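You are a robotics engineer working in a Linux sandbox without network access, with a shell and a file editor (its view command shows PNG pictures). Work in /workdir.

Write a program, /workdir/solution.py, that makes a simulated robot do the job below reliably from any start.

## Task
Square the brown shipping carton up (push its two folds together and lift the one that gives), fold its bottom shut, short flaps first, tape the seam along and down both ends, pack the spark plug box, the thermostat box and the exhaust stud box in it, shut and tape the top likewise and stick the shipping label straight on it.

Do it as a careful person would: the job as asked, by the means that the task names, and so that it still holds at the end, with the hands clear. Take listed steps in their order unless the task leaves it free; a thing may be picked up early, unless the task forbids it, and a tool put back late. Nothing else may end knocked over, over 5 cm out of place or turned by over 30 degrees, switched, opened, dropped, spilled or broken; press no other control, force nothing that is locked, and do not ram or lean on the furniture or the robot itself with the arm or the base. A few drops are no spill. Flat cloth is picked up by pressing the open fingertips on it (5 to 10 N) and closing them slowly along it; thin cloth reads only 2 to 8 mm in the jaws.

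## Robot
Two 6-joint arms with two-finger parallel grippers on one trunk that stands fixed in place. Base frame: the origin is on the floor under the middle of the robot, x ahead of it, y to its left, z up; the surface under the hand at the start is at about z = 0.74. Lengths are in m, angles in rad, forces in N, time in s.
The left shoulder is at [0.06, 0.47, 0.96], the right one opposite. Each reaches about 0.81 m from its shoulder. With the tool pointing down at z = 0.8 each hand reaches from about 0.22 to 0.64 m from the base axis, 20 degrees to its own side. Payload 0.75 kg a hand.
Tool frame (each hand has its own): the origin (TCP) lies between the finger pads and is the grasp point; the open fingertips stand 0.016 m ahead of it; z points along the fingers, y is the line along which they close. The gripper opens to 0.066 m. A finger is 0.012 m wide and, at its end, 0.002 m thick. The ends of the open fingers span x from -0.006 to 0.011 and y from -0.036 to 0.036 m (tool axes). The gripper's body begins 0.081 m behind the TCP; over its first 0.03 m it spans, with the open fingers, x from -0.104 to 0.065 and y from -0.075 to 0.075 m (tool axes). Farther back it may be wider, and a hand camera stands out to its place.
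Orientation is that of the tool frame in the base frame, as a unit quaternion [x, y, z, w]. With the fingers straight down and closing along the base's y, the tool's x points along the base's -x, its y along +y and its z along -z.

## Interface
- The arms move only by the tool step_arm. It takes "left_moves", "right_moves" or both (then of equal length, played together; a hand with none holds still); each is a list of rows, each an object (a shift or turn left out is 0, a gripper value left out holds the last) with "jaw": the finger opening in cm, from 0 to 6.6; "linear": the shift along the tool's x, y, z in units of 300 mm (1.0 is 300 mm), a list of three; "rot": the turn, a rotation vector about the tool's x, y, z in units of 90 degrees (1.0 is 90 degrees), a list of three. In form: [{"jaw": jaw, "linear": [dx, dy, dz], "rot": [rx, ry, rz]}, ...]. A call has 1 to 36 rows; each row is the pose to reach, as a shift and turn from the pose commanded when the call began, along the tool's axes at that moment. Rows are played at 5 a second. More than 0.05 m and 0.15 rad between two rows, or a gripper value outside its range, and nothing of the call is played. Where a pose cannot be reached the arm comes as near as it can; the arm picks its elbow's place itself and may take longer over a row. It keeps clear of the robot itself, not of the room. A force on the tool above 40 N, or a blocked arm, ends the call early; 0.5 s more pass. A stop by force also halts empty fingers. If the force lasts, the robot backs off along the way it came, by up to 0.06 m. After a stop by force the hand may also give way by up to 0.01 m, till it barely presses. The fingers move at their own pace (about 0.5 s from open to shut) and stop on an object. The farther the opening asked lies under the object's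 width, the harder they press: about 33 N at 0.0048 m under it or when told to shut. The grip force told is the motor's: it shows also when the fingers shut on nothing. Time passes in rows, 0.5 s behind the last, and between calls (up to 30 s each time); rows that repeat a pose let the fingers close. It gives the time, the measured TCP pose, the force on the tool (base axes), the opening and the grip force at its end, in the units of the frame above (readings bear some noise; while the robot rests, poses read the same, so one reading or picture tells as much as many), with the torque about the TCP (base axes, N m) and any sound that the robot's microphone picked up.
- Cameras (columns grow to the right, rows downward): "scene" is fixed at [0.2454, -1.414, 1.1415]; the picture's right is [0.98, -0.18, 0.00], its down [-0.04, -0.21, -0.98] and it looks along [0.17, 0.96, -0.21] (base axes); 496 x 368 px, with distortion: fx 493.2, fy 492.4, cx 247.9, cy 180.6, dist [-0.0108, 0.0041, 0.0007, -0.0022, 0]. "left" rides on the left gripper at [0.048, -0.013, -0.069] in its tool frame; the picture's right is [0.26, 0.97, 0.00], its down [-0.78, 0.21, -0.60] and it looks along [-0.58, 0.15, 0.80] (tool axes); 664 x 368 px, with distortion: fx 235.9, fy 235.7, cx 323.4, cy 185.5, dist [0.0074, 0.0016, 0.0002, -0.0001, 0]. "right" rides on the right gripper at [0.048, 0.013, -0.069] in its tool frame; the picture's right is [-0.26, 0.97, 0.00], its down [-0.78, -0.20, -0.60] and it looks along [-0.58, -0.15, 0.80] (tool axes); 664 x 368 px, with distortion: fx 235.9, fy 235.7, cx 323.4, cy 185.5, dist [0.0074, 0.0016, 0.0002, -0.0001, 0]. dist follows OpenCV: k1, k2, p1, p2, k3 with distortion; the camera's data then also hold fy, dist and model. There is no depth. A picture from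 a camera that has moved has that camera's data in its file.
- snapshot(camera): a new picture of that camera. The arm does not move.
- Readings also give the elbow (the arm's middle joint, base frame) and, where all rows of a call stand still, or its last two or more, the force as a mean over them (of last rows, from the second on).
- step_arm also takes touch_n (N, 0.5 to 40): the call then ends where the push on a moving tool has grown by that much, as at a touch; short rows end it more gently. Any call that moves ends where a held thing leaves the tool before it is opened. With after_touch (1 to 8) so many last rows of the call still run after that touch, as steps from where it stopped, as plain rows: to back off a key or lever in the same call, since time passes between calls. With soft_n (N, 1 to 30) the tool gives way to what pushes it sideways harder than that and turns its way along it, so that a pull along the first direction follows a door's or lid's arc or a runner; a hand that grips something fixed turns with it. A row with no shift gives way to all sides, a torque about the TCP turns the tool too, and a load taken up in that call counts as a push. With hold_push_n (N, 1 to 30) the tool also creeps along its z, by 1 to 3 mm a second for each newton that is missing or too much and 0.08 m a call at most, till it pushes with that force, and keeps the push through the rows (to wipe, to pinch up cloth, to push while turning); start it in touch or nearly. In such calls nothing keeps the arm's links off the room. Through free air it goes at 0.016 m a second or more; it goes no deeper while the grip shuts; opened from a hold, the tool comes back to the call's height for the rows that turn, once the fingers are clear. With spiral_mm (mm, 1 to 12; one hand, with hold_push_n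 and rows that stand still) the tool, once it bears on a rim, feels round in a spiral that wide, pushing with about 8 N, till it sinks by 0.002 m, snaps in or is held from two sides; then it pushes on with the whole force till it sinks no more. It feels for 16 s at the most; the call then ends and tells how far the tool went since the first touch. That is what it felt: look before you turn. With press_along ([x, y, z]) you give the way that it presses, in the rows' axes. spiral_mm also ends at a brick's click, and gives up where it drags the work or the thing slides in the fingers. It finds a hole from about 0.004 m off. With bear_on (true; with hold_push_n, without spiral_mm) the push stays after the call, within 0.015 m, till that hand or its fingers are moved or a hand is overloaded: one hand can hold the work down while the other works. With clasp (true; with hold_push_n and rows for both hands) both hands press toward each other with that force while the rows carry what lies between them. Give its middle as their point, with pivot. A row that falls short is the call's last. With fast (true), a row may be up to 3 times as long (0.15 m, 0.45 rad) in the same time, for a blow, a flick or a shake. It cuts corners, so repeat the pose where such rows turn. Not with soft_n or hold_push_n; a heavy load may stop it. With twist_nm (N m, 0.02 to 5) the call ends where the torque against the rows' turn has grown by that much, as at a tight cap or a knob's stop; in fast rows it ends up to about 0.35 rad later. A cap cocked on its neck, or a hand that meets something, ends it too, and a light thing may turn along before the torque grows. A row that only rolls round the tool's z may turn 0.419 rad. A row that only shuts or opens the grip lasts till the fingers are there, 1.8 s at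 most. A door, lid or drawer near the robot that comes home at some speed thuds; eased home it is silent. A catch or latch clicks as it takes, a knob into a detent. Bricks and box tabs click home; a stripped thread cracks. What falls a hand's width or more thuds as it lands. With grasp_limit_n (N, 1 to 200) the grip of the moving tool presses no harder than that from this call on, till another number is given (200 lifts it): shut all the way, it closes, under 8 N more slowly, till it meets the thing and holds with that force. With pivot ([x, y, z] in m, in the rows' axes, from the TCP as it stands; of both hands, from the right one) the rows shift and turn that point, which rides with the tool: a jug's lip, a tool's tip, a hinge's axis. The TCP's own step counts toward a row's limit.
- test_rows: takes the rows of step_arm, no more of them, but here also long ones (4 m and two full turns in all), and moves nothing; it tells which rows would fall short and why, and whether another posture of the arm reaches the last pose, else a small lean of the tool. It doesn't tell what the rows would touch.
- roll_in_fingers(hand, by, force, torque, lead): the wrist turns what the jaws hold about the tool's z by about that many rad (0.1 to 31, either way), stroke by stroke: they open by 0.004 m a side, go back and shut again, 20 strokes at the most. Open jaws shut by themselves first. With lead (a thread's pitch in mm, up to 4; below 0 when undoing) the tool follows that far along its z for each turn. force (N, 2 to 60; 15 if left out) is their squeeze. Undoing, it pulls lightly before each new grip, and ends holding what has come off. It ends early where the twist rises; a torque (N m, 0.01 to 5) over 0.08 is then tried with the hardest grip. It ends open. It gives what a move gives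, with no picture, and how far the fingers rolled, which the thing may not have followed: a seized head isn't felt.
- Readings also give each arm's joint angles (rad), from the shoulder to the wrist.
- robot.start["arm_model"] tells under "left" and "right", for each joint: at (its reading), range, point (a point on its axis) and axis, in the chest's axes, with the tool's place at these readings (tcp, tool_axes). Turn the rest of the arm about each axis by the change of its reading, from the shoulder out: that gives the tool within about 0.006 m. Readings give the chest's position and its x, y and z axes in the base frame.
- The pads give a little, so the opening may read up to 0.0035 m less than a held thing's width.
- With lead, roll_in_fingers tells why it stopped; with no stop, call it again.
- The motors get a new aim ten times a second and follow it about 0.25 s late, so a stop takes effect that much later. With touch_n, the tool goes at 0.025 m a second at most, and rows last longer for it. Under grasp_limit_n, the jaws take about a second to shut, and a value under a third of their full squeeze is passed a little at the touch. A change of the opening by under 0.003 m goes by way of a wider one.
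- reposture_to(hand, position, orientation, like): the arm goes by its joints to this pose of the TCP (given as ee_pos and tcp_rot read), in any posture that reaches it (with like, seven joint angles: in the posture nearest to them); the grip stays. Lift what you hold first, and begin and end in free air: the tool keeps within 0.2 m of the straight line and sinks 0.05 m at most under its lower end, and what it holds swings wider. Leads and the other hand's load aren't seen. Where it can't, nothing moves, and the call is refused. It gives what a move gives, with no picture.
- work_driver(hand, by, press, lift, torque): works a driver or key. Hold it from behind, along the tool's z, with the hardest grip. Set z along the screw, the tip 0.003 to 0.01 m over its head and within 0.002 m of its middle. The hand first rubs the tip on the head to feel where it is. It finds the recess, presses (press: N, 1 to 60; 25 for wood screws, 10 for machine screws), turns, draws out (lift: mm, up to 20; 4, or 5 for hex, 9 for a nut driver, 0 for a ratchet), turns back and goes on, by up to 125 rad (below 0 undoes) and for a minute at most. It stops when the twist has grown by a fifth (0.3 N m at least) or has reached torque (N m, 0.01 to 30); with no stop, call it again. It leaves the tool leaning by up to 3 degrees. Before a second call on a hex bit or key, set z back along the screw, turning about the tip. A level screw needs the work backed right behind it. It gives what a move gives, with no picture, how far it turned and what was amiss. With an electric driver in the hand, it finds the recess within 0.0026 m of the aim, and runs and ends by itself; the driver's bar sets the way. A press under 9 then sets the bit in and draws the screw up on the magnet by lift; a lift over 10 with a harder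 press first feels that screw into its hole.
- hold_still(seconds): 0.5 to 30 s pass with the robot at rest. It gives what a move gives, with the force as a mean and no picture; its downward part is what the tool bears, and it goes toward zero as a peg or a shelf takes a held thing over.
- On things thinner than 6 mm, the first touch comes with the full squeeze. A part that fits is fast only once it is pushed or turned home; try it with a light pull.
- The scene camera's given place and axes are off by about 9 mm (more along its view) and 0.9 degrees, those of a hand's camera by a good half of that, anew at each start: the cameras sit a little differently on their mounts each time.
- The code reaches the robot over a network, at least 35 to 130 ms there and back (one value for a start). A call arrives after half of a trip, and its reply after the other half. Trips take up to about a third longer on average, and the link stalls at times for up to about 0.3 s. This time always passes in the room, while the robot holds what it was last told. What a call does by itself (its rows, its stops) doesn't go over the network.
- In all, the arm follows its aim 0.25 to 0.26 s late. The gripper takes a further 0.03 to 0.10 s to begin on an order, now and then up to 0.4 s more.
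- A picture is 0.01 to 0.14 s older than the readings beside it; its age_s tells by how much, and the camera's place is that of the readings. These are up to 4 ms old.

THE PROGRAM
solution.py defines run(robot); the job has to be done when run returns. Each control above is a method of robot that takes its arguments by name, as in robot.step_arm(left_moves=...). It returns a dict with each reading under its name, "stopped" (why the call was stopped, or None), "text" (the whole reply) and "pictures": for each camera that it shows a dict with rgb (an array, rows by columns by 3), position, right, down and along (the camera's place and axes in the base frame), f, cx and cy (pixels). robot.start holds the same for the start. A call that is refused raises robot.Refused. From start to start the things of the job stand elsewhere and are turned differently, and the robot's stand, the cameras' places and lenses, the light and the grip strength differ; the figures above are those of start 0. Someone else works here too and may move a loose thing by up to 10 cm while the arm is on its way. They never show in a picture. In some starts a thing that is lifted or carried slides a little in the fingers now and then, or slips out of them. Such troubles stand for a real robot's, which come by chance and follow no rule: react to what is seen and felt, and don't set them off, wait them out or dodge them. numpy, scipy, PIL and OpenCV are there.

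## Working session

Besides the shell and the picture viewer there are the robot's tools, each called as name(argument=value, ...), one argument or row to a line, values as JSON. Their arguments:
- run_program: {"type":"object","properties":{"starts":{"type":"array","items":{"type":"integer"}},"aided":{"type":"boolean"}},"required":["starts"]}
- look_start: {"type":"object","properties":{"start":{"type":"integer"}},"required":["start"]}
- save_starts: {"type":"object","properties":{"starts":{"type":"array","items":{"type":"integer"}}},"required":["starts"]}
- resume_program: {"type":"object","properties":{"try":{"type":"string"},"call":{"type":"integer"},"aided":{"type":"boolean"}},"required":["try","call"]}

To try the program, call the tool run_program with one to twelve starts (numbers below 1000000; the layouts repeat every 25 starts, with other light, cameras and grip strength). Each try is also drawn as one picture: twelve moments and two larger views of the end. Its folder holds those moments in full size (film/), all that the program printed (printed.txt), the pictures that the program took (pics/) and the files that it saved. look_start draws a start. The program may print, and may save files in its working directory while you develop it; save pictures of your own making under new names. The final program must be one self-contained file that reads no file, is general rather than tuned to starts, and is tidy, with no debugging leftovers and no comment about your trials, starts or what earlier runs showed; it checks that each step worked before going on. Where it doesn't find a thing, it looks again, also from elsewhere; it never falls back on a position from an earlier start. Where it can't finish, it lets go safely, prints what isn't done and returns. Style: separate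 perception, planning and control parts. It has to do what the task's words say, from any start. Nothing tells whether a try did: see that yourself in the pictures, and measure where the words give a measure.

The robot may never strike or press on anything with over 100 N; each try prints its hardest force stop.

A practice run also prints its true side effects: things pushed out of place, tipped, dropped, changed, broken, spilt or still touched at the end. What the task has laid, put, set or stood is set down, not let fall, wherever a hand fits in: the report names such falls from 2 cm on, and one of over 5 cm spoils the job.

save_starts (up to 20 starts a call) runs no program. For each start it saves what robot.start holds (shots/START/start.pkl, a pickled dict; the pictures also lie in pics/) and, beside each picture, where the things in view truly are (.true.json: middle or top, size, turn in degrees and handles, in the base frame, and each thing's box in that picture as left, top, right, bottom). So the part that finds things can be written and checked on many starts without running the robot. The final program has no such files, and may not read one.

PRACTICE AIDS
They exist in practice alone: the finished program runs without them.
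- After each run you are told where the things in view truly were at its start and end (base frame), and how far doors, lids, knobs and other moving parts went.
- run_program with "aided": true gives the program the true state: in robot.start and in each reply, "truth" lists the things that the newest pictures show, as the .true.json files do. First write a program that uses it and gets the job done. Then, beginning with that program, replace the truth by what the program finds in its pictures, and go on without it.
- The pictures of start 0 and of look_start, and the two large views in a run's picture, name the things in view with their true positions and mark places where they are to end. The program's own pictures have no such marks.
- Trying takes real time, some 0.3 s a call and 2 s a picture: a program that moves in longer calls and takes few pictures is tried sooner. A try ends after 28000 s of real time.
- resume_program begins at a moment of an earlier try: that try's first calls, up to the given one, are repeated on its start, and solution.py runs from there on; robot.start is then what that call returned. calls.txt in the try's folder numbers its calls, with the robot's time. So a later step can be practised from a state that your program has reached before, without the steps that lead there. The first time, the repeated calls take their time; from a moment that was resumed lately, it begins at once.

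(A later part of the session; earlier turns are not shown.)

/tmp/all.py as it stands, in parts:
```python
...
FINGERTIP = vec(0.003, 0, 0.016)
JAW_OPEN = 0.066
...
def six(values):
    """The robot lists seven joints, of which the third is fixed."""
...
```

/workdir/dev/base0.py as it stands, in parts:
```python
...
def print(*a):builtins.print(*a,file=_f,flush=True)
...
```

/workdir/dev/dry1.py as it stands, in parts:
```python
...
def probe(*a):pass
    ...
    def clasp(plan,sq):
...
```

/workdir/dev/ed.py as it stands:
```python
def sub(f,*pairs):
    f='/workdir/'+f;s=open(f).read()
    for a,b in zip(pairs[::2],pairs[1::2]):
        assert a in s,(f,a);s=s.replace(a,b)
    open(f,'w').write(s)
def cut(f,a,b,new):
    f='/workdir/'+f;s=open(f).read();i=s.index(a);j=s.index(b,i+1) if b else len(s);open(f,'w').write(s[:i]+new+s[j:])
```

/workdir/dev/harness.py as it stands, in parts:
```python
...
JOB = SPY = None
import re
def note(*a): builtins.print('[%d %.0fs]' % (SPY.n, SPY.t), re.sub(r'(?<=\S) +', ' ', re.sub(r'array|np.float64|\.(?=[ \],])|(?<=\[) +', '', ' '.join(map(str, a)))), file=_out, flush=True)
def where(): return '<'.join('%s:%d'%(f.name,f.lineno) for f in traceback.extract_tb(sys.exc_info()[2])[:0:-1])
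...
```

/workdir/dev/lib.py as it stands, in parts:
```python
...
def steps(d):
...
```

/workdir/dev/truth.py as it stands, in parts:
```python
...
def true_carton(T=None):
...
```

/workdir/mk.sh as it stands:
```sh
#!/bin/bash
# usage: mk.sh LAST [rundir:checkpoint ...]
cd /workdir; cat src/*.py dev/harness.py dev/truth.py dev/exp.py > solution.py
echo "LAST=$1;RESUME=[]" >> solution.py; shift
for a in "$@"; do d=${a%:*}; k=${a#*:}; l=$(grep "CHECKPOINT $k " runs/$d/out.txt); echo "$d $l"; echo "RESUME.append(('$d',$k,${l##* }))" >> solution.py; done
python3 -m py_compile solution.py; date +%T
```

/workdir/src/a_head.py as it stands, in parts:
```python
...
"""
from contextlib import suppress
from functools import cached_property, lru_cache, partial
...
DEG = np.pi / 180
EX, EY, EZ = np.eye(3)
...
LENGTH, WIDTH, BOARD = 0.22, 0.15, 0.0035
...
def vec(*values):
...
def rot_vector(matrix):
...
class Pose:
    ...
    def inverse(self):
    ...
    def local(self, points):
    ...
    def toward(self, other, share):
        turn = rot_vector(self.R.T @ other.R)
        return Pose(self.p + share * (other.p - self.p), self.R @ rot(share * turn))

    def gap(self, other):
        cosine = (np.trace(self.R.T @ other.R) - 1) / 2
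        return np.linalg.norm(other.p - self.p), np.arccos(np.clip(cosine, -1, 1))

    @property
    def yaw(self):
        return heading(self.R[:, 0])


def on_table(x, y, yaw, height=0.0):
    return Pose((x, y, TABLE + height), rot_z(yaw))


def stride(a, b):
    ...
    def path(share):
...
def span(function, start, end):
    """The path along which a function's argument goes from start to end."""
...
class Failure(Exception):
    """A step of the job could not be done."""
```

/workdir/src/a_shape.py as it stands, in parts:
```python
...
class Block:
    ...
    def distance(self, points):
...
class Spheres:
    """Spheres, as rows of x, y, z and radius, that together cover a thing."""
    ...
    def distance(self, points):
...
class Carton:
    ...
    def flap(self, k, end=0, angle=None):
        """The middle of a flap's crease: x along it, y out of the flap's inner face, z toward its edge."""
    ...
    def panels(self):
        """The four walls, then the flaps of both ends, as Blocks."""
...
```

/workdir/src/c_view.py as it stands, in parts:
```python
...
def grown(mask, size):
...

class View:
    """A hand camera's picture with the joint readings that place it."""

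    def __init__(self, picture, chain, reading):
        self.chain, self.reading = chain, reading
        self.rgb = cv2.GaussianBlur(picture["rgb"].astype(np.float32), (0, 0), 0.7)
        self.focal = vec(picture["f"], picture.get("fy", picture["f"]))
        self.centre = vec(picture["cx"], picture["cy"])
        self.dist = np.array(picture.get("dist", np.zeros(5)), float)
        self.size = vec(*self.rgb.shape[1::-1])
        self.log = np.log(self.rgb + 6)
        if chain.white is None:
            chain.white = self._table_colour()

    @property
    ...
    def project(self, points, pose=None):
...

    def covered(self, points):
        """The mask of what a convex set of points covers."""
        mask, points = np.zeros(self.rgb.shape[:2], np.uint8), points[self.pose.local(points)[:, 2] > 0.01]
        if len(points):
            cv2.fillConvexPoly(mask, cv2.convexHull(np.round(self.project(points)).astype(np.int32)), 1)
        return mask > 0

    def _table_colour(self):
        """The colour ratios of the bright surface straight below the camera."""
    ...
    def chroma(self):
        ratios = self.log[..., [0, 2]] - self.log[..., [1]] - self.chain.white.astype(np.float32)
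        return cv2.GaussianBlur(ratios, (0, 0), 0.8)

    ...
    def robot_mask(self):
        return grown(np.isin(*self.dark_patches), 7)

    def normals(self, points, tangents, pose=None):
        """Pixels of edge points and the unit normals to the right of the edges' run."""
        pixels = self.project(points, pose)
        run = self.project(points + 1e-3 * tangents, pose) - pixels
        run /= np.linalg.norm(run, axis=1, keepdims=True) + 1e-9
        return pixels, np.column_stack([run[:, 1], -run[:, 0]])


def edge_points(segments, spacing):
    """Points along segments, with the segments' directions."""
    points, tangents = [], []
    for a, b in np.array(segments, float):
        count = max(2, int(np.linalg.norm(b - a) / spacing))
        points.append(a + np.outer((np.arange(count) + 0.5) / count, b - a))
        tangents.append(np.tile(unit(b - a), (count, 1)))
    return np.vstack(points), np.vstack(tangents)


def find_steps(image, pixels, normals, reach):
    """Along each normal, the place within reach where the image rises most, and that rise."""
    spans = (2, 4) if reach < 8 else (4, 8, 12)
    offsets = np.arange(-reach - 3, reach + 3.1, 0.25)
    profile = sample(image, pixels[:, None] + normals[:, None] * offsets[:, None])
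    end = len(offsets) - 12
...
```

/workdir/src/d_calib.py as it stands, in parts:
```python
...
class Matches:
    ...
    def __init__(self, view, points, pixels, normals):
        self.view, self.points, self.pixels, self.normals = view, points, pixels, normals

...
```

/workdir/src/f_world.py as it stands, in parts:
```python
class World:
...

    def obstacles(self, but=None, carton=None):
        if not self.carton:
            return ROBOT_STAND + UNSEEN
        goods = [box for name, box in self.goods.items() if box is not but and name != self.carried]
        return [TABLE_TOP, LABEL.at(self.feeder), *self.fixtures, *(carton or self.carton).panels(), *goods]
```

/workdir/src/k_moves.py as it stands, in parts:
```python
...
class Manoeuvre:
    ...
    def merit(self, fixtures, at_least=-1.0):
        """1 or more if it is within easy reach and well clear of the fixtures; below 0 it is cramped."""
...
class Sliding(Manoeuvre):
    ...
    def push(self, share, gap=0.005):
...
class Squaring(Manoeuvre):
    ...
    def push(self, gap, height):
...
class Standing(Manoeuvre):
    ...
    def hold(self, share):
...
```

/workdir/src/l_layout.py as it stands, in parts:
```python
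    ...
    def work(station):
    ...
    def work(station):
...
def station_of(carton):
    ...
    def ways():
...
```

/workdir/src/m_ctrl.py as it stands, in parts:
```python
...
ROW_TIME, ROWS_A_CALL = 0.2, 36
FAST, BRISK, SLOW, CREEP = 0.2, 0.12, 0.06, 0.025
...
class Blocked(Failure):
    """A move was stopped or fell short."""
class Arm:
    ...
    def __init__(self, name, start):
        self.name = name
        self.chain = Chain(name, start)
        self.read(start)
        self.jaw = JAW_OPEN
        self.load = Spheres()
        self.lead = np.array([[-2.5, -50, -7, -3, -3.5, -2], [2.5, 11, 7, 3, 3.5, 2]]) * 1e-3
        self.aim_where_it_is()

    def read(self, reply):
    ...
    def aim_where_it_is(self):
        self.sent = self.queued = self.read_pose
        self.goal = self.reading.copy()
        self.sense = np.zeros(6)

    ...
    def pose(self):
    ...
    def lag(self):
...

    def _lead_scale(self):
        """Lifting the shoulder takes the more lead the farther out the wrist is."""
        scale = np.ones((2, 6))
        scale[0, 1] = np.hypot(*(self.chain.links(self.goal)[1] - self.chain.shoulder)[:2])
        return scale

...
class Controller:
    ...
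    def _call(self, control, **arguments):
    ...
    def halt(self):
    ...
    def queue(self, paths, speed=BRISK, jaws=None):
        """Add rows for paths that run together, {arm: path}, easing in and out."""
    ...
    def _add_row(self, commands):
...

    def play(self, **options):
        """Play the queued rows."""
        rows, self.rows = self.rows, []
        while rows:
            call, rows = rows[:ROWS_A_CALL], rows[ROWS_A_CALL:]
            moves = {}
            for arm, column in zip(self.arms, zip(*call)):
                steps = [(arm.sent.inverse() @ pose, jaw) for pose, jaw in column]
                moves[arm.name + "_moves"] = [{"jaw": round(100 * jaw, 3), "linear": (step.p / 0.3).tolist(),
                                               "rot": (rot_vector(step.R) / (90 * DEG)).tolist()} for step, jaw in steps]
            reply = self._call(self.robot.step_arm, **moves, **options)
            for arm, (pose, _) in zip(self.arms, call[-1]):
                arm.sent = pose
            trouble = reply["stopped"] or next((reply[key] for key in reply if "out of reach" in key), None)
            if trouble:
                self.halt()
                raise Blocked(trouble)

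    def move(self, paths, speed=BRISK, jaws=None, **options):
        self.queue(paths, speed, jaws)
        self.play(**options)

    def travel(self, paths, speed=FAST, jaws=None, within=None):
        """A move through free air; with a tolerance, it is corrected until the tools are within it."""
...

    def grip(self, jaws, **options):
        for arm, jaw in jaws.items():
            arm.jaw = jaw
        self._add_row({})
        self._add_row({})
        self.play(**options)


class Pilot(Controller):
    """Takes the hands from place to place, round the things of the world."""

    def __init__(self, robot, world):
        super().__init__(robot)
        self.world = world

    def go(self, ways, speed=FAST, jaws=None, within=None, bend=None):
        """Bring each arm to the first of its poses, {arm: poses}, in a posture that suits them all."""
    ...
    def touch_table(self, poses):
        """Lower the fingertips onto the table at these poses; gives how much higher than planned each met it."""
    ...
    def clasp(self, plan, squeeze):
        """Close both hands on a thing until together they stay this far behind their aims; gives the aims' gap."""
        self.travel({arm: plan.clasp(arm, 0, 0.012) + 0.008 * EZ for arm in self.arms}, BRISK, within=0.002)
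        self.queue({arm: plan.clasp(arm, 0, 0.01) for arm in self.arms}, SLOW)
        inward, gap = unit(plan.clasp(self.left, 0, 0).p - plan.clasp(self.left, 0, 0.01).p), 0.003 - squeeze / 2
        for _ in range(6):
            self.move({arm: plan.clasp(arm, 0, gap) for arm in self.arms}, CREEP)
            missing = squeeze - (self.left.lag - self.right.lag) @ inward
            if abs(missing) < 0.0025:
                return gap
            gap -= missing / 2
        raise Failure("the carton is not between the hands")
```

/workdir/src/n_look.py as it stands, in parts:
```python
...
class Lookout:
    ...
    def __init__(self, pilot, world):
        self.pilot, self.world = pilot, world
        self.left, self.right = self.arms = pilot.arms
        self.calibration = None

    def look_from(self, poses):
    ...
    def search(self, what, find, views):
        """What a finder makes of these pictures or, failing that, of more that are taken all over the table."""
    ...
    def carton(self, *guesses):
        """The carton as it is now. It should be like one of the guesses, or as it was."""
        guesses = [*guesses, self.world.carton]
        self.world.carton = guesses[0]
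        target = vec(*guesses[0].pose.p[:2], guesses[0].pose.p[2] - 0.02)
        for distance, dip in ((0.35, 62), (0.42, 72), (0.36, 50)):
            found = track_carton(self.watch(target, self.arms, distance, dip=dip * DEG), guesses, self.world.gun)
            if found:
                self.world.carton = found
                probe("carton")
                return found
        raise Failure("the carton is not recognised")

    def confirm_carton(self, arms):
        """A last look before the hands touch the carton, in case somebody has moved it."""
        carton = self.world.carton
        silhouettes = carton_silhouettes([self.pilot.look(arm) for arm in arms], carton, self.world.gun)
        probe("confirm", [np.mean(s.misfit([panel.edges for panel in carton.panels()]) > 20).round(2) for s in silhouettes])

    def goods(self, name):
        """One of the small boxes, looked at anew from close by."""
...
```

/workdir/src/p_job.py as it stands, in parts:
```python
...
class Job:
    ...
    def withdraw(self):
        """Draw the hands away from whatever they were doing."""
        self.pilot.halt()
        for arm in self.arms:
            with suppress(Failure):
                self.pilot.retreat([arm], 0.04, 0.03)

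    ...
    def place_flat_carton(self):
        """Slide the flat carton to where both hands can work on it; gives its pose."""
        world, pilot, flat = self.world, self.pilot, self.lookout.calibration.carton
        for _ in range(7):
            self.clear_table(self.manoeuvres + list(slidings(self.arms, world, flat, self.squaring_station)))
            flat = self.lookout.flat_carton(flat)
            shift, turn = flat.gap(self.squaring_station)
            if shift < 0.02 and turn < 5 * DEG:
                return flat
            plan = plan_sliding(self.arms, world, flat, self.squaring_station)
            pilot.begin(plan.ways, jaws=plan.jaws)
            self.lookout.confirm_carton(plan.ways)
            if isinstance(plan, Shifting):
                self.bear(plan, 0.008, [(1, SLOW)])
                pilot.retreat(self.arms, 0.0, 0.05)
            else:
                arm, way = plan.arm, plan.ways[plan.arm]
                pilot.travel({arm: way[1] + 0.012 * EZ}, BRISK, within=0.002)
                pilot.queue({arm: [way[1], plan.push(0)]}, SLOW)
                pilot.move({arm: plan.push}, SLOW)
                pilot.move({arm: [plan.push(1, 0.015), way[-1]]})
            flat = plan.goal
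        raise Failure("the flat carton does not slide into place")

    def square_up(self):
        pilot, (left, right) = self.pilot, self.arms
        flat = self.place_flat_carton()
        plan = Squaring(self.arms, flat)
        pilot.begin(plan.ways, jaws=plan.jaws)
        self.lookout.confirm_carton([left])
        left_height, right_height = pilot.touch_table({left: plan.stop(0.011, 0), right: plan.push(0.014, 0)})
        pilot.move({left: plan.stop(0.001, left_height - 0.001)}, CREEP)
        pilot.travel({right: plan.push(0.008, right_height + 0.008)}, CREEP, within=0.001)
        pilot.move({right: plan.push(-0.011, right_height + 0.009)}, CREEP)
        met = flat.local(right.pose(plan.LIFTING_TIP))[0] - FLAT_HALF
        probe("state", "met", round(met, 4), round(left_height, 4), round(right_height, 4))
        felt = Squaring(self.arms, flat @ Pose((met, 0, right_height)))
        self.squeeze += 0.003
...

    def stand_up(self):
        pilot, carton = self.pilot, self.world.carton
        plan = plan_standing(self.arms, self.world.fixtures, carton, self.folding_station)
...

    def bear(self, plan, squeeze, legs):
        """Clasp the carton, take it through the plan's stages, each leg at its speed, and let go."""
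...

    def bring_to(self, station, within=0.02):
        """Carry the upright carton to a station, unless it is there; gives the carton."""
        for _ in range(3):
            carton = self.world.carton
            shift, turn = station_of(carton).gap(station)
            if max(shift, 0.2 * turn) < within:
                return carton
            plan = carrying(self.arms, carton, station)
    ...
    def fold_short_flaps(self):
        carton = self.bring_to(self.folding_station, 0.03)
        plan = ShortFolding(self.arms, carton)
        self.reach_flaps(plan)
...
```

```bash
cd /workdir; cat > /tmp/a.py <<'E'
exec(open('/workdir/dev/lib.py').read())
for d,a,b in (('046_start13',113,122),('046_start22',146,154),('046_start21',141,149),('046_start23',93,102)):
  print(d)
  for e in steps(d):
    if a<=e['n']<=b:
        K=true_carton(e['T']);P=e['tool']['left'];F=K.flap(2,0,0)
        print(e['n'],e['kind'][:4],list(e['r']['pictures']),(K.pose.p*1e3).round(),round(K.skew/DEG),round(K.err,4),(K.flaps[0]/DEG).round(),'tip',(F.local(P(FINGERTIP))*1e3).round(),'z',(P.R[:,2]@F.R).round(2),'x',(P.R[:,0]@F.R).round(2),e['state']['left_gripper_width'],np.degrees(six(e['state']['left_joint angles'])).round())
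E
OMP_NUM_THREADS=1 python3 /tmp/a.py; ls runs/046_start13/film; grep -n "20[0-9]\.\|21[0-9]\." runs/046_start13/calls.txt
```

```text
046_start13
113 step [] [ 401. -155.  825.] 71 0.0023 [ 0.  0. -3.  0.] tip [20. -2. 46.] z [-0.5   0.3  -0.81] x [ 0.87  0.18 -0.46] 0.0117 [ 81.  47.  70. -83.  43.  28.]
114 step [] [ 343. -131.  849.] 68 0.0018 [ 0.  0. -4.  0.] tip [20. -5. 45.] z [-0.5   0.08 -0.86] x [ 0.87  0.05 -0.5 ] 0.0023 [ 84.  38.  77. -81.  46.  26.]
115 step [] [ 343. -131.  849.] 68 0.0021 [ 0.  0. -4.  0.] tip [20. -5. 46.] z [-0.5   0.08 -0.86] x [ 0.87  0.05 -0.5 ] 0.0023 [ 84.  37.  78. -81.  46.  26.]
116 step [] [ 333. -125.  813.] 68 0.002 [ 0.  0. -1.  0.] tip [22. -2. 28.] z [-0.48  0.38 -0.79] x [ 0.87  0.22 -0.43] 0.0554 [ 87.  42.  83. -89.  47.  40.]
117 snap ['left'] [ 333. -125.  813.] 68 0.002 [ 0.  0. -1.  0.] tip [22. -2. 28.] z [-0.48  0.38 -0.79] x [ 0.87  0.22 -0.43] 0.0554 [ 87.  42.  83. -89.  47.  40.]
118 step [] [ 352. -133.  812.] 66 0.0021 [ 0.  0. -1.  0.] tip [ 6. -2. -3.] z [-0.48  0.38 -0.79] x [ 0.87  0.22 -0.43] 0.0554 [ 82.  49.  71. -85.  44.  32.]
119 step [] [ 354. -109.  848.] 33 0.002 [  0.   0. -12.   0.] tip [ 3. -0.  7.] z [-0.47  0.3  -0.83] x [ 0.84 -0.13 -0.53] 0.0113 [ 81.  46.  70. -83.  43.  26.]
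120 step [] [355.  -2. 925.] 65 0.0023 [ 0.  0. -2.  0.] tip [ 3. -1.  6.] z [-0.46  0.07 -0.88] x [ 0.82 -0.33 -0.46] 0.0097 [ 45.  27.  70.  18.  56. -37.]
121 step [] [355.  -2. 912.] 66 0.002 [ 0.  0. -2.  0.] tip [ 3. -1.  5.] z [-0.46  0.07 -0.88] x [ 0.82 -0.33 -0.46] 0.0097 [ 45.  28.  71.  19.  55. -38.]
122 step [] [336.  15. 866.] 67 0.0021 [ 0. -0. -2.  0.] tip [-11. -18.  44.] z [-0.48  0.11 -0.87] x [ 0.85 -0.18 -0.5 ] 0.0398 [ 45.  28.  71.  19.  55. -38.]
046_start22
146 step [] [ 394. -152.  816.] 74 0.0022 [ 0. -0.  0.  0.] tip [50. -0. 90.] z [-0.49  0.38 -0.79] x [ 0.87  0.21 -0.44] 0.0551 [ 87.  43.  81. -86.  52.  40.]
147 snap ['left'] [ 394. -152.  816.] 74 0.0022 [ 0. -0.  0.  0.] tip [50. -0. 91.] z [-0.49  0.38 -0.79] x [ 0.87  0.21 -0.44] 0.0551 [ 87.  43.  81. -86.  52.  40.]
148 step [] [ 394. -152.  816.] 74 0.0022 [ 0. -0.  0.  0.] tip [19. -1. 42.] z [-0.5   0.37 -0.79] x [ 0.87  0.22 -0.44] 0.0551 [ 82.  49.  69. -84.  47.  33.]
149 step [] [ 394. -152.  816.] 74 0.0022 [ 0. -0.  0.  0.] tip [20.  5. 44.] z [-0.5   0.38 -0.78] x [ 0.87  0.21 -0.45] 0.0551 [ 82.  49.  70. -84.  47.  33.]
150 step [] [ 394. -152.  816.] 74 0.0022 [ 0. -0.  0.  0.] tip [20.  4. 45.] z [-0.5   0.38 -0.78] x [ 0.87  0.22 -0.45] 0.0551 [ 82.  49.  70. -84.  47.  33.]
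151 step [] [ 392. -151.  820.] 69 0.002 [  0.  -0. -14.   0.] tip [ 20. -14.  44.] z [-0.48  0.29 -0.83] x [ 0.88  0.16 -0.45] 0.0034 [ 81.  47.  69. -82.  47.  28.]
152 step [] [376.   2. 881.] 71 0.0022 [ 0. -0. -2.  0.] tip [21. -2. 45.] z [-0.49  0.03 -0.87] x [ 0.87  0.01 -0.49] 0.0023 [ 44.  26.  70.  15.  56. -26.]
153 step [] [377.   1. 870.] 71 0.0023 [ 0. -0. -1.  0.] tip [21. -3. 45.] z [-0.49  0.01 -0.87] x [ 0.87  0.   -0.49] 0.0023 [ 44.  27.  72.  16.  54. -27.]
154 step [] [378.   0. 866.] 71 0.0024 [ 0. -0. -1.  0.] tip [24. -1. 49.] z [-0.51  0.   -0.86] x [ 0.86  0.   -0.51] 0.0403 [ 44.  27.  72.  16.  54. -27.]
046_start21
141 step [] [ 311. -123.  839.] 67 0.0022 [ -1.   0. -14.   0.] tip [ 20. -15.  43.] z [-0.38  0.26 -0.89] x [ 0.93  0.1  -0.36] 0.0027 [ 92.  42.  72. -78.  59.  31.]
142 step [] [ 303. -121.  814.] 69 0.0021 [-0.  0. -3.  0.] tip [24. -1. 46.] z [-0.4   0.38 -0.83] x [ 0.91  0.23 -0.33] 0.0547 [ 95.  46.  76. -83.  59.  43.]
143 snap ['left'] [ 303. -121.  814.] 69 0.0021 [-0.  0. -3.  0.] tip [24. -1. 46.] z [-0.4   0.38 -0.83] x [ 0.91  0.23 -0.33] 0.0547 [ 95.  46.  76. -83.  59.  43.]
144 step [] [ 310. -126.  812.] 65 0.0021 [-0.  0. -2.  0.] tip [ 7. -3.  5.] z [-0.36  0.38 -0.85] x [ 0.93  0.23 -0.3 ] 0.0547 [ 90.  50.  68. -82.  55.  36.]
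145 step [] [ 311. -126.  811.] 64 0.0021 [-0.  0. -1.  0.] tip [ 8. -3.  1.] z [-0.35  0.38 -0.86] x [ 0.93  0.22 -0.28] 0.0547 [ 89.  50.  68. -82.  55.  36.]
146 step [] [ 315. -122.  827.] 62 0.0023 [ -0.   0. -10.   0.] tip [ 7. -5.  9.] z [-0.33  0.23 -0.92] x [ 0.94  0.16 -0.3 ] 0.0046 [ 89.  48.  67. -81.  56.  32.]
147 step [] [360.  22. 910.] 70 0.0018 [-0.  0. -3.  0.] tip [ 7. -4. 11.] z [-0.33  0.05 -0.94] x [ 0.94  0.02 -0.33] 0.0025 [ 45.  24.  74.  17.  55. -36.]
148 step [] [359.  23. 893.] 70 0.002 [-0.  0. -3.  0.] tip [ 7. -4. 11.] z [-0.33  0.05 -0.94] x [ 0.94  0.01 -0.33] 0.0025 [ 45.  25.  77.  18.  52. -37.]
149 step [] [364.  13. 866.] 70 0.0021 [-0.  0. -3. -0.] tip [37.  1. 43.] z [-0.51 -0.03 -0.86] x [ 0.86  0.06 -0.51] 0.0405 [ 45.  25.  77.  17.  52. -36.]
046_start23
93 step [] [ 354. -149.  814.] 71 0.0021 [ 0. -0.  0.  0.] tip [51.  5. 86.] z [-0.49  0.39 -0.78] x [ 0.87  0.2  -0.45] 0.0545 [ 93.  46.  76. -83.  57.  44.]
94 snap ['left'] [ 354. -149.  814.] 71 0.0021 [ 0. -0.  0.  0.] tip [51.  5. 86.] z [-0.49  0.39 -0.78] x [ 0.87  0.2  -0.45] 0.0545 [ 93.  46.  76. -83.  57.  44.]
95 step [] [ 354. -149.  815.] 71 0.0021 [ 0. -0.  0.  0.] tip [20.  7. 42.] z [-0.5   0.38 -0.78] x [ 0.87  0.21 -0.45] 0.0545 [ 88.  52.  66. -82.  53.  38.]
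96 step [] [ 354. -149.  815.] 71 0.0021 [ 0. -0.  0.  0.] tip [20.  9. 42.] z [-0.5   0.39 -0.78] x [ 0.87  0.21 -0.45] 0.0545 [ 88.  52.  66. -82.  53.  38.]
97 step [] [ 354. -149.  815.] 71 0.0021 [ 0. -0.  0.  0.] tip [20.  8. 41.] z [-0.5   0.39 -0.78] x [ 0.87  0.22 -0.45] 0.0545 [ 88.  52.  66. -82.  53.  38.]
98 step [] [ 354. -149.  815.] 71 0.0021 [ 0. -0.  0.  0.] tip [19.  5. 41.] z [-0.5   0.38 -0.78] x [ 0.87  0.22 -0.45] 0.0545 [ 88.  51.  66. -83.  53.  39.]
99 step [] [ 349. -148.  820.] 68 0.0023 [  0.  -0. -14.   0.] tip [ 19. -14.  41.] z [-0.5   0.29 -0.82] x [ 0.87  0.17 -0.47] 0.0035 [ 87.  48.  66. -81.  53.  34.]
100 step [] [359.   2. 880.] 70 0.002 [ 0. -0. -2.  0.] tip [19. -5. 45.] z [-0.5   0.02 -0.86] x [ 0.86  0.02 -0.5 ] 0.0025 [ 47.  28.  68.  15.  58. -28.]
101 step [] [360.   2. 869.] 69 0.0022 [ 0. -0. -1.  0.] tip [19. -5. 46.] z [-0.5   0.02 -0.86] x [ 0.86  0.02 -0.5 ] 0.0025 [ 46.  28.  69.  16.  56. -28.]
102 step [] [361.   3. 866.] 69 0.0022 [ 0. -0. -1.  0.] tip [18. -0. 47.] z [-0.5   0.   -0.86] x [ 0.86 -0.   -0.5 ] 0.0396 [ 46.  28.  70.  16.  56. -29.]
00_0s.png
01_22s.png
02_45s.png
03_65s.png
04_82s.png
05_100s.png
06_130s.png
07_156s.png
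08_183s.png
09_215s.png
10_256s.png
11_296s.png
115:115 201.7 s step_arm
116:116 203.7 s step_arm
117:117 204.3 s snapshot
118:118 206.6 s step_arm
119:119 209.8 s step_arm
120:120 214.6 s step_arm
121:121 216.6 s step_arm
122:122 218.0 s step_arm
123:123 219.7 s step_arm
```

```bash
cd /workdir; cat > /tmp/e.py <<'E'
import sys;sys.path.insert(0,'/workdir/dev')
from ed import *
sub('src/c_view.py','''class View:
    """A hand camera's picture with the joint readings that place it."""

    def __init__(self, picture, chain, reading):
        self.chain, self.reading = chain, reading
        self.rgb = cv2.GaussianBlur(picture["rgb"].astype(np.float32), (0, 0), 0.7)
''','''class Camera:
    """A hand's camera as it took a picture: its lens, and the joint readings that place it."""

    def __init__(self, picture, chain, reading):
        self.chain, self.reading = chain, reading
''','''        self.size = vec(*self.rgb.shape[1::-1])
        self.log = np.log(self.rgb + 6)
        if chain.white is None:
            chain.white = self._table_colour()
''','''        self.size = vec(*picture["rgb"].shape[1::-1])
''','''    def covered(self, points):''','''    def normals(self, points, tangents, pose=None):
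        """Pixels of edge points and the unit normals to the right of the edges' run."""
        pixels = self.project(points, pose)
        run = self.project(points + 1e-3 * tangents, pose) - pixels
        run /= np.linalg.norm(run, axis=1, keepdims=True) + 1e-9
        return pixels, np.column_stack([run[:, 1], -run[:, 0]])


class View(Camera):
    """A picture, with masks of what its colours show."""

    def __init__(self, picture, chain, reading):
        super().__init__(picture, chain, reading)
        self.camera = Camera(picture, chain, reading)
        self.rgb = cv2.GaussianBlur(picture["rgb"].astype(np.float32), (0, 0), 0.7)
        if chain.white is None:
            chain.white = self._table_colour()

    @property
    def log(self):
        return np.log(self.rgb + 6)

    def covered(self, points):''','''        ratios = self.log[..., [0, 2]] - self.log[..., [1]] - self.chain.white.astype(np.float32)
        return cv2.GaussianBlur(ratios, (0, 0), 0.8)''','''        log = self.log
        return cv2.GaussianBlur(log[..., ::2] - log[..., 1:2] - self.chain.white.astype(np.float32), (0, 0), 0.8)''')
cut('src/c_view.py','''        return grown(np.isin(*self.dark_patches), 7)

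    def normals''','def edge_points','''        return grown(np.isin(*self.dark_patches), 7)


''')
sub('src/d_calib.py','self.view, self.points, self.pixels, self.normals = view, points','self.view, self.points, self.pixels, self.normals = view.camera, points')
sub('src/m_ctrl.py','''        self.load = Spheres()
''','''        self.load, self.held_width = Spheres(), None
''','''* 1e-3
        self.aim_where_it_is()''','''* 1e-3
        self.sent = self.read_pose
        self.aim_where_it_is()''','self.sent = self.queued = self.read_pose','self.queued = self.sent')
cut('src/m_ctrl.py','    def play(','    def move(','''    def play(self, **options):
        """Play the queued rows. Where the robot wrongly takes a thing to have left a hand, they go on."""
        while self.rows:
            rows = self.rows[:ROWS_A_CALL]
            moves = {arm.name + "_moves": [arm.row(*row) for row in column] for arm, column in zip(self.arms, zip(*rows))}
            reply = self._call(self.robot.step_arm, **moves, **options)
            stop = reply["stopped"] or ""
            for arm, (pose, _) in zip(self.arms, rows[-1]):
                arm.sent = arm.read_pose if stop else pose
            slip = re.search(r"row (\\d+).*left the tool", stop)
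            del self.rows[:max(1, int(slip[1]) - 1) if slip else ROWS_A_CALL]
            trouble = (stop and not slip and stop or next((reply[key] for key in reply if "out of reach" in key), None)
                       or next((f"the {arm.name} hand has lost its hold" for arm in self.arms if arm.has_lost_hold), None))
            if trouble:
                self.halt()
                raise Blocked(trouble)

''')
sub('src/m_ctrl.py','''    def _lead_scale(self):''','''    @property
    def has_lost_hold(self):
        return self.held_width is not None and self.opening < self.held_width / 2

    def row(self, pose, jaw):
        step = self.sent.inverse() @ pose
        return {"jaw": round(100 * jaw, 3), "linear": (step.p / 0.3).tolist(), "rot": (rot_vector(step.R) / (90 * DEG)).tolist()}

    def _lead_scale(self):''')
cut('src/m_ctrl.py','    def grip(','class Pilot','''    def grip(self, arm, jaw):
        """Set the fingers' opening, which lets go of what they hold."""
        arm.jaw, arm.load, arm.held_width = jaw, Spheres(), None
        self._add_row({})
        self._add_row({})
        self.play()

    def seize(self, arm, what, width, within, jaw):
        """Shut the fingers on a thing of this width; if they miss it, they open again to jaw."""
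        self.grip(arm, 0.0)
        if abs(arm.opening - width) > within:
            self.grip(arm, jaw)
            raise Failure(f"the fingers missed the {what}")
        arm.held_width = width


''')
sub('src/a_head.py','from contextlib','import re\nfrom contextlib')
sub('src/m_ctrl.py','''        """Close both hands on a thing until together they stay this far behind their aims; gives the aims' gap."""''','''        """Close both hands on a thing until together they stay this far behind their aims; gives the aims' gap."""''')
E
python3 /tmp/e.py; grep -n "grip(" src/*.py; cat src/i_route.py; cat dev/dry1.py
```

```text
src/m_ctrl.py:229:    def grip(self, arm, jaw):
src/m_ctrl.py:238:        self.grip(arm, 0.0)
src/m_ctrl.py:240:            self.grip(arm, jaw)
src/p_job.py:82:        pilot.grip({arm: 0.0})
src/p_job.py:84:            pilot.grip({arm: JAW_OPEN})
src/p_job.py:94:        self.pilot.grip({arm: jaw})
src/p_job.py:162:        pilot.grip({arm: 0.0})
src/p_job.py:169:            pilot.grip({arm: 0.04})
src/p_job.py:287:        pilot.grip({arm: 0.0})
src/p_job.py:290:            pilot.grip({arm: 0.044})
src/p_job.py:302:        pilot.grip({arm: 0.044})
src/p_job.py:312:        pilot.grip({left: 0.04})
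src/p_job.py:348:        pilot.grip({holder: 0.0})


# =============================================================================
# Planning: ways through free air
# =============================================================================

CLEARANCE = 0.03
TABLE_TOP = Block(on_table(0.5, 0, 0, -0.1), (2, 3, 0.2))
ROBOT_STAND = [Block(Pose((-0.03, 0, 0.795)), (0.4, 1.2, 0.07)),
               *(Block(Pose((0.06, y, 0.9)), (0.15, 0.15, 0.16)) for y in (-0.47, 0.47))]
# Where things may be before the table has been looked at.
UNSEEN = [Block(on_table(0.5, 0, 0, 0.05), (2, 3, 0.1)), Block(on_table(0.85, 0, 0, 0.15), (0.4, 3, 0.3))]
JOINT_LEVER = vec(0.45, 0.45, 0.35, 0.15, 0.2, 0.1)


@lru_cache
def hand_spheres(jaw):
    """Spheres that cover the hand, in the tool frame."""
    finger = [(x, jaw / 2 + out, z, radius) for x, out, z, radius in (
        (0.003, 0, 0.012, 0.004), (0.003, 0.001, 0.001, 0.008), (0.002, 0.003, -0.014, 0.012),
        (-0.007, 0.011, -0.035, 0.011), (0.011, 0.011, -0.035, 0.011),
        (-0.015, 0.017, -0.06, 0.013), (0.015, 0.017, -0.06, 0.013))]
    rail = [(x, y, z, 0.012) for x, z in ((-0.018, -0.089), (0.018, -0.089), (-0.018, -0.103), (0.018, -0.103))
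            for y in (0.011, 0.039, 0.067)]
    cameras = [(0.05, 0.012, -0.077, 0.016), (-0.09, 0.015, -0.115, 0.018)]
    half = np.array(finger + rail + cameras)
    return Spheres(half, half * vec(1, -1, 1, 1), [(-0.055, 0, -0.14, 0.02), (-0.085, 0, -0.133, 0.028)],
                   [(0, 0, z, 0.036) for z in (-0.135, -0.168, -0.2)])


def arm_spheres(arm, joints, jaw=None):
    """Spheres that cover the hand, what it holds, and the arm's two long links."""
    elbow, wrist, tool = arm.chain.links(joints)
    links = np.vstack([np.linspace(wrist, elbow, 9)[1:], np.linspace(elbow, arm.chain.shoulder, 9)[1:4]])
    hand = Spheres(hand_spheres(jaw or arm.jaw).rows, arm.load.rows)
    return Spheres(hand.at(tool).rows, np.insert(links, 3, 0.03, axis=1))


class Route:
    """A way through sets of joint angles; calling it gives the angles at a share of the way."""

    def __init__(self, *stops):
        self.stops = np.array(stops)
        self.marks = np.cumsum([0, *np.linalg.norm(np.diff(self.stops, axis=0) * JOINT_LEVER, axis=1) + 1e-9])

    def __call__(self, share):
        return np.array([np.interp(share * self.marks[-1], self.marks, column) for column in self.stops.T])

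    def shares(self):
        return np.linspace(0, 1, 3 + int(self.marks[-1] / 0.02))[1:-1]


def detours(chain, start, goal):
    """Joint angles by way of which the arm may get round things."""
    stops = []
    rest = chain.solve(rest_pose(chain))
    for q in (start, goal, (start + goal) / 2):
        tool = chain.tool(q)
        stops += [chain.solve(tool + lift * EZ - back * tool.R[:, 2], np.sign(q[4])) for lift, back in
                  ((0.05, 0), (0.12, 0), (0.22, 0), (0, 0.05), (0, 0.12), (0.08, 0.08), (0.18, 0.12))]
        stops += [q - vec(0, 0.35, 0, 0, 0, 0), q - vec(0, 0.7, -0.3, 0, 0, 0), np.concatenate([rest[:3], q[3:]])]
    stops = np.array([q for q in stops if q is not None])
    scatter = np.random.default_rng(0).normal(size=(2,) + stops.shape) * 0.35 - vec(0, 0.15, 0, 0, 0, 0)
    stops = np.clip(np.vstack([stops, *(stops + scatter)]), chain.low, chain.high)
    outward = [chain.mirror @ (chain.links(q)[1] - chain.shoulder) @ direction(q[0]) for q in stops]
    return stops[(np.abs(stops[:, 4]) > 0.15) & (stops[:, 2] > 0.7) & (np.array(outward) > 0.1)]


def find_route(arm, goal, obstacles):
    """The shortest Route to the goal that keeps clear of the obstacles, or None."""
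    ends = [(spheres, spheres.gaps(obstacles)) for spheres in (arm_spheres(arm, q) for q in (arm.joints, goal))]

    def clear(q):
        spheres = arm_spheres(arm, q)
        needed = [gaps - 0.004 + 0.12 * np.linalg.norm(spheres.centres - end.centres, axis=1).max() for end, gaps in ends]
        return (spheres.gaps(obstacles) > np.minimum(np.min(needed, 0), CLEARANCE)).all()

    def passable(*stops):
        leg = Route(*stops)
        return all(clear(leg(share)) for share in leg.shares())

    if passable(arm.joints, goal):
        return Route(arm.joints, goal)
    stops = np.array([arm.joints, goal] + [q for q in detours(arm.chain, arm.joints, goal) if clear(q)])
    cost = np.linalg.norm((stops[:, None] - stops) * JOINT_LEVER, axis=2) + 0.08
    proven = set()
    for _ in range(1500):
        onward, legs = dijkstra(cost, indices=1, return_predecessors=True)[1], [(0, 0)]
        if onward[0] < 0:
            break
        while legs[-1][1] != 1:
            legs.append((legs[-1][1], onward[legs[-1][1]]))
        for a, b in legs[1:]:
            if (a, b) not in proven and not passable(stops[a], stops[b]):
                cost[a, b] = cost[b, a] = np.inf
                break
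            proven.add((a, b))
        else:
            return Route(*[stops[b] for _, b in legs])
    return None


def plan_routes(arms, goals, obstacles):
    """Routes to the goals, {arm: joint angles}, as a list of stages in each of which the arms move together."""
    for order in (arms, arms[::-1]):
        routes, place = {}, {arm: arm.joints for arm in arms}
        for arm, other in (order, order[::-1]):
            if arm in goals:
                routes[arm] = find_route(arm, goals[arm], obstacles + [arm_spheres(other, place[other])])
                place[arm] = goals[arm]
        if all(routes.values()):
            if len(routes) == 2:
                pairs = ([arm_spheres(arm, routes[arm](share)) for arm in arms] for share in np.linspace(0.1, 0.9, 25))
                if all(one.gaps([other])[0] > CLEARANCE for one, other in pairs):
                    return [routes]
            return [{arm: route} for arm, route in routes.items()]
    raise Failure("no free way for the arms")
exec(open('/workdir/dev/lib.py').read())
import traceback
def probe(*a):pass
def where(): return '<'.join('%s:%d'%(f.name,f.lineno) for f in traceback.extract_tb(sys.exc_info()[2])[:0:-1])
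def job(s):
    global note
    out=[];note=lambda *a:out.append(' '.join(map(str,a))) if a[0]!='TAPE' else 0
    W=pickle.load(open('/workdir/worlds/%d.pkl'%s,'rb'))
    class Fake:
        Refused=RuntimeError;start=START;t=0;n=0;p=0;hops=0
        def step_arm(s,**k):
            r={k:v for k,v in START.items() if 'reach' not in k};s.t+=.6+.2*len(k.get('left_moves',[]));s.n+=1;r['stopped']=None;r['heard']='snap'
            for a in J.arms:
                r[a.name+'_joint angles']=list(np.insert(a.goal,2,0));w=0;tip=a.aim(FINGERTIP)
                r[a.name+'_ee_pos']=a.aim.p;r[a.name+'_tcp_rot']=Rotation.from_matrix(a.aim.R).as_quat()
                for b in J.world.goods.values():
                    if b.distance(tip)<0:w=b.size[0]
                if J.world.gun and GUN.at(J.world.gun).distance(tip)<.01:w=.022
                if a.jaw==0 and 0<a.opening<.06 and not w and getattr(a,'held',0):w=a.opening
                a.held=w if a.jaw==0 else 0
                r[a.name+'_gripper_width']=max(a.jaw,w)
            return r
        def reposture_to(s,**k):s.hops+=1;s.t+=2;return s.step_arm()
    R=Fake();J=Job(R);L=J.lookout;w=J.world
    def look(arm):J.pilot.play();R.p+=1
    J.pilot.look=look
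    def survey():w.__dict__.update({k:v for k,v in W.__dict__.items()});L.calibration=Calibration([]);L.calibration.places.append(vec(*W.flat.p[:2],W.flat.yaw));L.calibration.relocate=lambda v:True
    L.survey=survey
    G=globals();G['track_carton']=lambda v,g,gun:g[0];G['carton_silhouettes']=lambda *a:[];G['track_gun']=lambda v,e:e;G['measure_tape']=lambda *a:(1,[.05,.05])
    G['find_goods']=lambda name,views,table,floor=0:w.goods.get(name) if not floor else Block(w.carton.pose,GOODS[name][1]);G['find_gun']=lambda v,table:w.gun;G['find_feeder']=lambda v,table:w.feeder;G['find_label']=lambda v,expected:expected
    G['flap_angle']=lambda *a:np.pi/2
    def clasp(plan,sq):
        J.pilot.move({a:plan.clasp(a,0,.012) for a in J.arms});J.pilot.move({a:plan.clasp(a,0,-.004) for a in J.arms});return -.004
    J.pilot.clasp=clasp
    exec(open('/workdir/dev/dry_patch.py').read(),{**G,**locals()})
    t0=time.time();ts=[]
    try:
        for k,(what,step) in enumerate(J.steps()):J.insist(step,1);ts.append(round(R.t))
    except Exception as e:out.append('END %d %s %r'%(k,where(),e))
    return '%d: %s calls %d pics %d hops %d cpu %d %s'%(s,np.diff([0]+ts).tolist(),R.n,R.p,R.hops,time.time()-t0,'\n     '.join(out[-1:]))
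print(*pmap(job,list(map(int,sys.argv[1:])) or sorted(int(f[:-4]) for f in os.listdir('/workdir/worlds'))),sep='\n')
```

```bash
cd /workdir; cat > /tmp/e.py <<'E'
import sys;sys.path.insert(0,'/workdir/dev')
from ed import *
sub('src/p_job.py','''        pilot.grip({arm: 0.0})
        if abs(arm.opening - grasp.box.size[0]) > 0.007:
            pilot.grip({arm: JAW_OPEN})
            raise Failure(f"the fingers missed the {name}")
''','''        pilot.seize(arm, name, grasp.box.size[0], 0.007, JAW_OPEN)
''','''        self.pilot.grip({arm: jaw})
        arm.load = Spheres()
''','''        self.pilot.grip(arm, jaw)
''','''        pilot.grip({arm: 0.0})
        probe("state", "pinched"''','''        pilot.seize(arm, "flap", BOARD, 0.0025, plan.jaws[arm])
        probe("state", "pinched"''','pilot.grip({arm: 0.04})','pilot.grip(arm, 0.04)','''        pilot.grip({arm: 0.0})
        probe("state", "gun", arm.opening)
        if abs(arm.opening - 0.022) > 0.004:
            pilot.grip({arm: 0.044})
            raise Failure("the fingers missed the tape gun's handle")
''','''        pilot.seize(arm, "tape gun's handle", 0.022, 0.004, 0.044)
''','''        pilot.grip({arm: 0.044})
        arm.load, self.world.gun = Spheres(), self.gun_home
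''','''        pilot.grip(arm, 0.044)
        self.world.gun = self.gun_home
''','pilot.grip({left: 0.04})','pilot.grip(left, 0.04)','pilot.grip({holder: 0.0})','pilot.grip(holder, 0.0)',
'''        self.pilot.halt()
''','''        self.pilot.halt()
        self.lookout.in_doubt = True
''',
'''                self.bear(plan, 0.008, [(1, SLOW)])
''','''                self.bear(plan, 0.008, [(1, SLOW)], rises=(0.002, 0.004))
''',
'''                pilot.travel({arm: way[1] + 0.012 * EZ}, BRISK, within=0.002)
                pilot.queue({arm: [way[1], plan.push(0)]}, SLOW)
                pilot.move({arm: plan.push}, SLOW)
                pilot.move({arm: [plan.push(1, 0.015), way[-1]]})
''','''                rise = (pilot.touch_table({arm: way[1]})[0] + 0.003) * EZ
                pilot.queue({arm: way[1] + rise}, SLOW)
                pilot.queue({arm: plan.push(0) + rise}, SLOW)
                pilot.move({arm: lambda share: plan.push(share) + rise}, SLOW)
                pilot.move({arm: [plan.push(1, 0.015) + rise, way[-1]]})
''',
'''        pilot.move({left: plan.stop(0.001, left_height - 0.001)}, CREEP)
''','''        pilot.queue({left: plan.stop(0.001, left_height)}, CREEP)
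        pilot.move({left: plan.stop(0.001, left_height - 0.002)}, CREEP)
''',
'pilot, carton = self.pilot, self.world.carton','pilot, carton = self.pilot, self.lookout.known_carton()',
'''            carton = self.world.carton
            shift, turn = station_of(carton).gap(station)
            if max(shift, 0.2 * turn) < within:
''','''            carton = self.lookout.known_carton()
            shift, turn = station_of(carton).gap(station)
            if max(shift, 0.2 * turn) < within or work and work(self.arms, carton).merit(self.world.things) > 0.3:
''','def bring_to(self, station, within=0.02):','def bring_to(self, station, within=0.02, work=None):',
'unless it is there; gives','unless it is there or the work can be done where it is; gives',
'''        carton = self.bring_to(self.folding_station, 0.03)
        plan = ShortFolding''','''        carton = self.bring_to(self.folding_station, 0.03, ShortFolding)
        plan = ShortFolding''')
cut('src/p_job.py','    def bear(','    def bring_to','''    def bear(self, plan, squeeze, legs, rises=()):
        """Clasp the carton, take it through the plan's stages, each leg at its speed, and let go.
        Fingertips that start on the table first rise off it, where they would jam."""
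        gap, start = self.pilot.clasp(plan, squeeze), 0
        rises = {arm: (rise - min(0, arm.lag[2])) * EZ for arm, rise in zip(self.arms, rises)}

        def pose(arm, stage):
            return plan.clasp(arm, stage, gap) + rises.get(arm, 0)
        probe("state", "clasped", round(gap, 4))
        self.pilot.queue({arm: pose(arm, 0) for arm in rises}, CREEP)
        for end, speed in legs:
            self.pilot.move({arm: span(partial(pose, arm), start, end) for arm in self.arms}, speed)
            probe("state", "borne")
            start = end
        self.pilot.move({arm: plan.ways[arm][-1] + rises.get(arm, 0) for arm in self.arms}, SLOW)

''')
sub('src/f_world.py','''    def obstacles(''','''    @property
    def things(self):
        return self.fixtures + list(self.goods.values())

    def obstacles(''')
sub('src/n_look.py','''        self.calibration = None
''','''        self.calibration, self.in_doubt = None, False
''','''                self.world.carton = found
''','''                self.world.carton, self.in_doubt = found, False
''','''    def confirm_carton''','''    def known_carton(self):
        return self.carton() if self.in_doubt else self.world.carton

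    def confirm_carton''')
sub('dev/dry1.py',"                a.held=w","                if a.jaw==0 and not w and J.world.carton and J.world.carton.panels()[6].distance(tip)<.03 and not J.world.carton.upright:w=.003\n                a.held=w")
E
python3 /tmp/e.py; export OMP_NUM_THREADS=1; time python3 dev/dry1.py 1 2; ./mk.sh 14
```

```text
1: [0, 144, 19, 22, 16, 143, 33, 17, 22, 27, 22, 23, 17, 143, 49] calls 289 pics 76 hops 0 cpu 22 
2: [0, 102, 19, 23, 15, 145, 32, 17, 24, 21, 22, 23, 17, 144, 63] calls 275 pics 71 hops 0 cpu 18 
01:36:07
real	0m22.581s
user	0m40.547s
sys	0m0.088s
```

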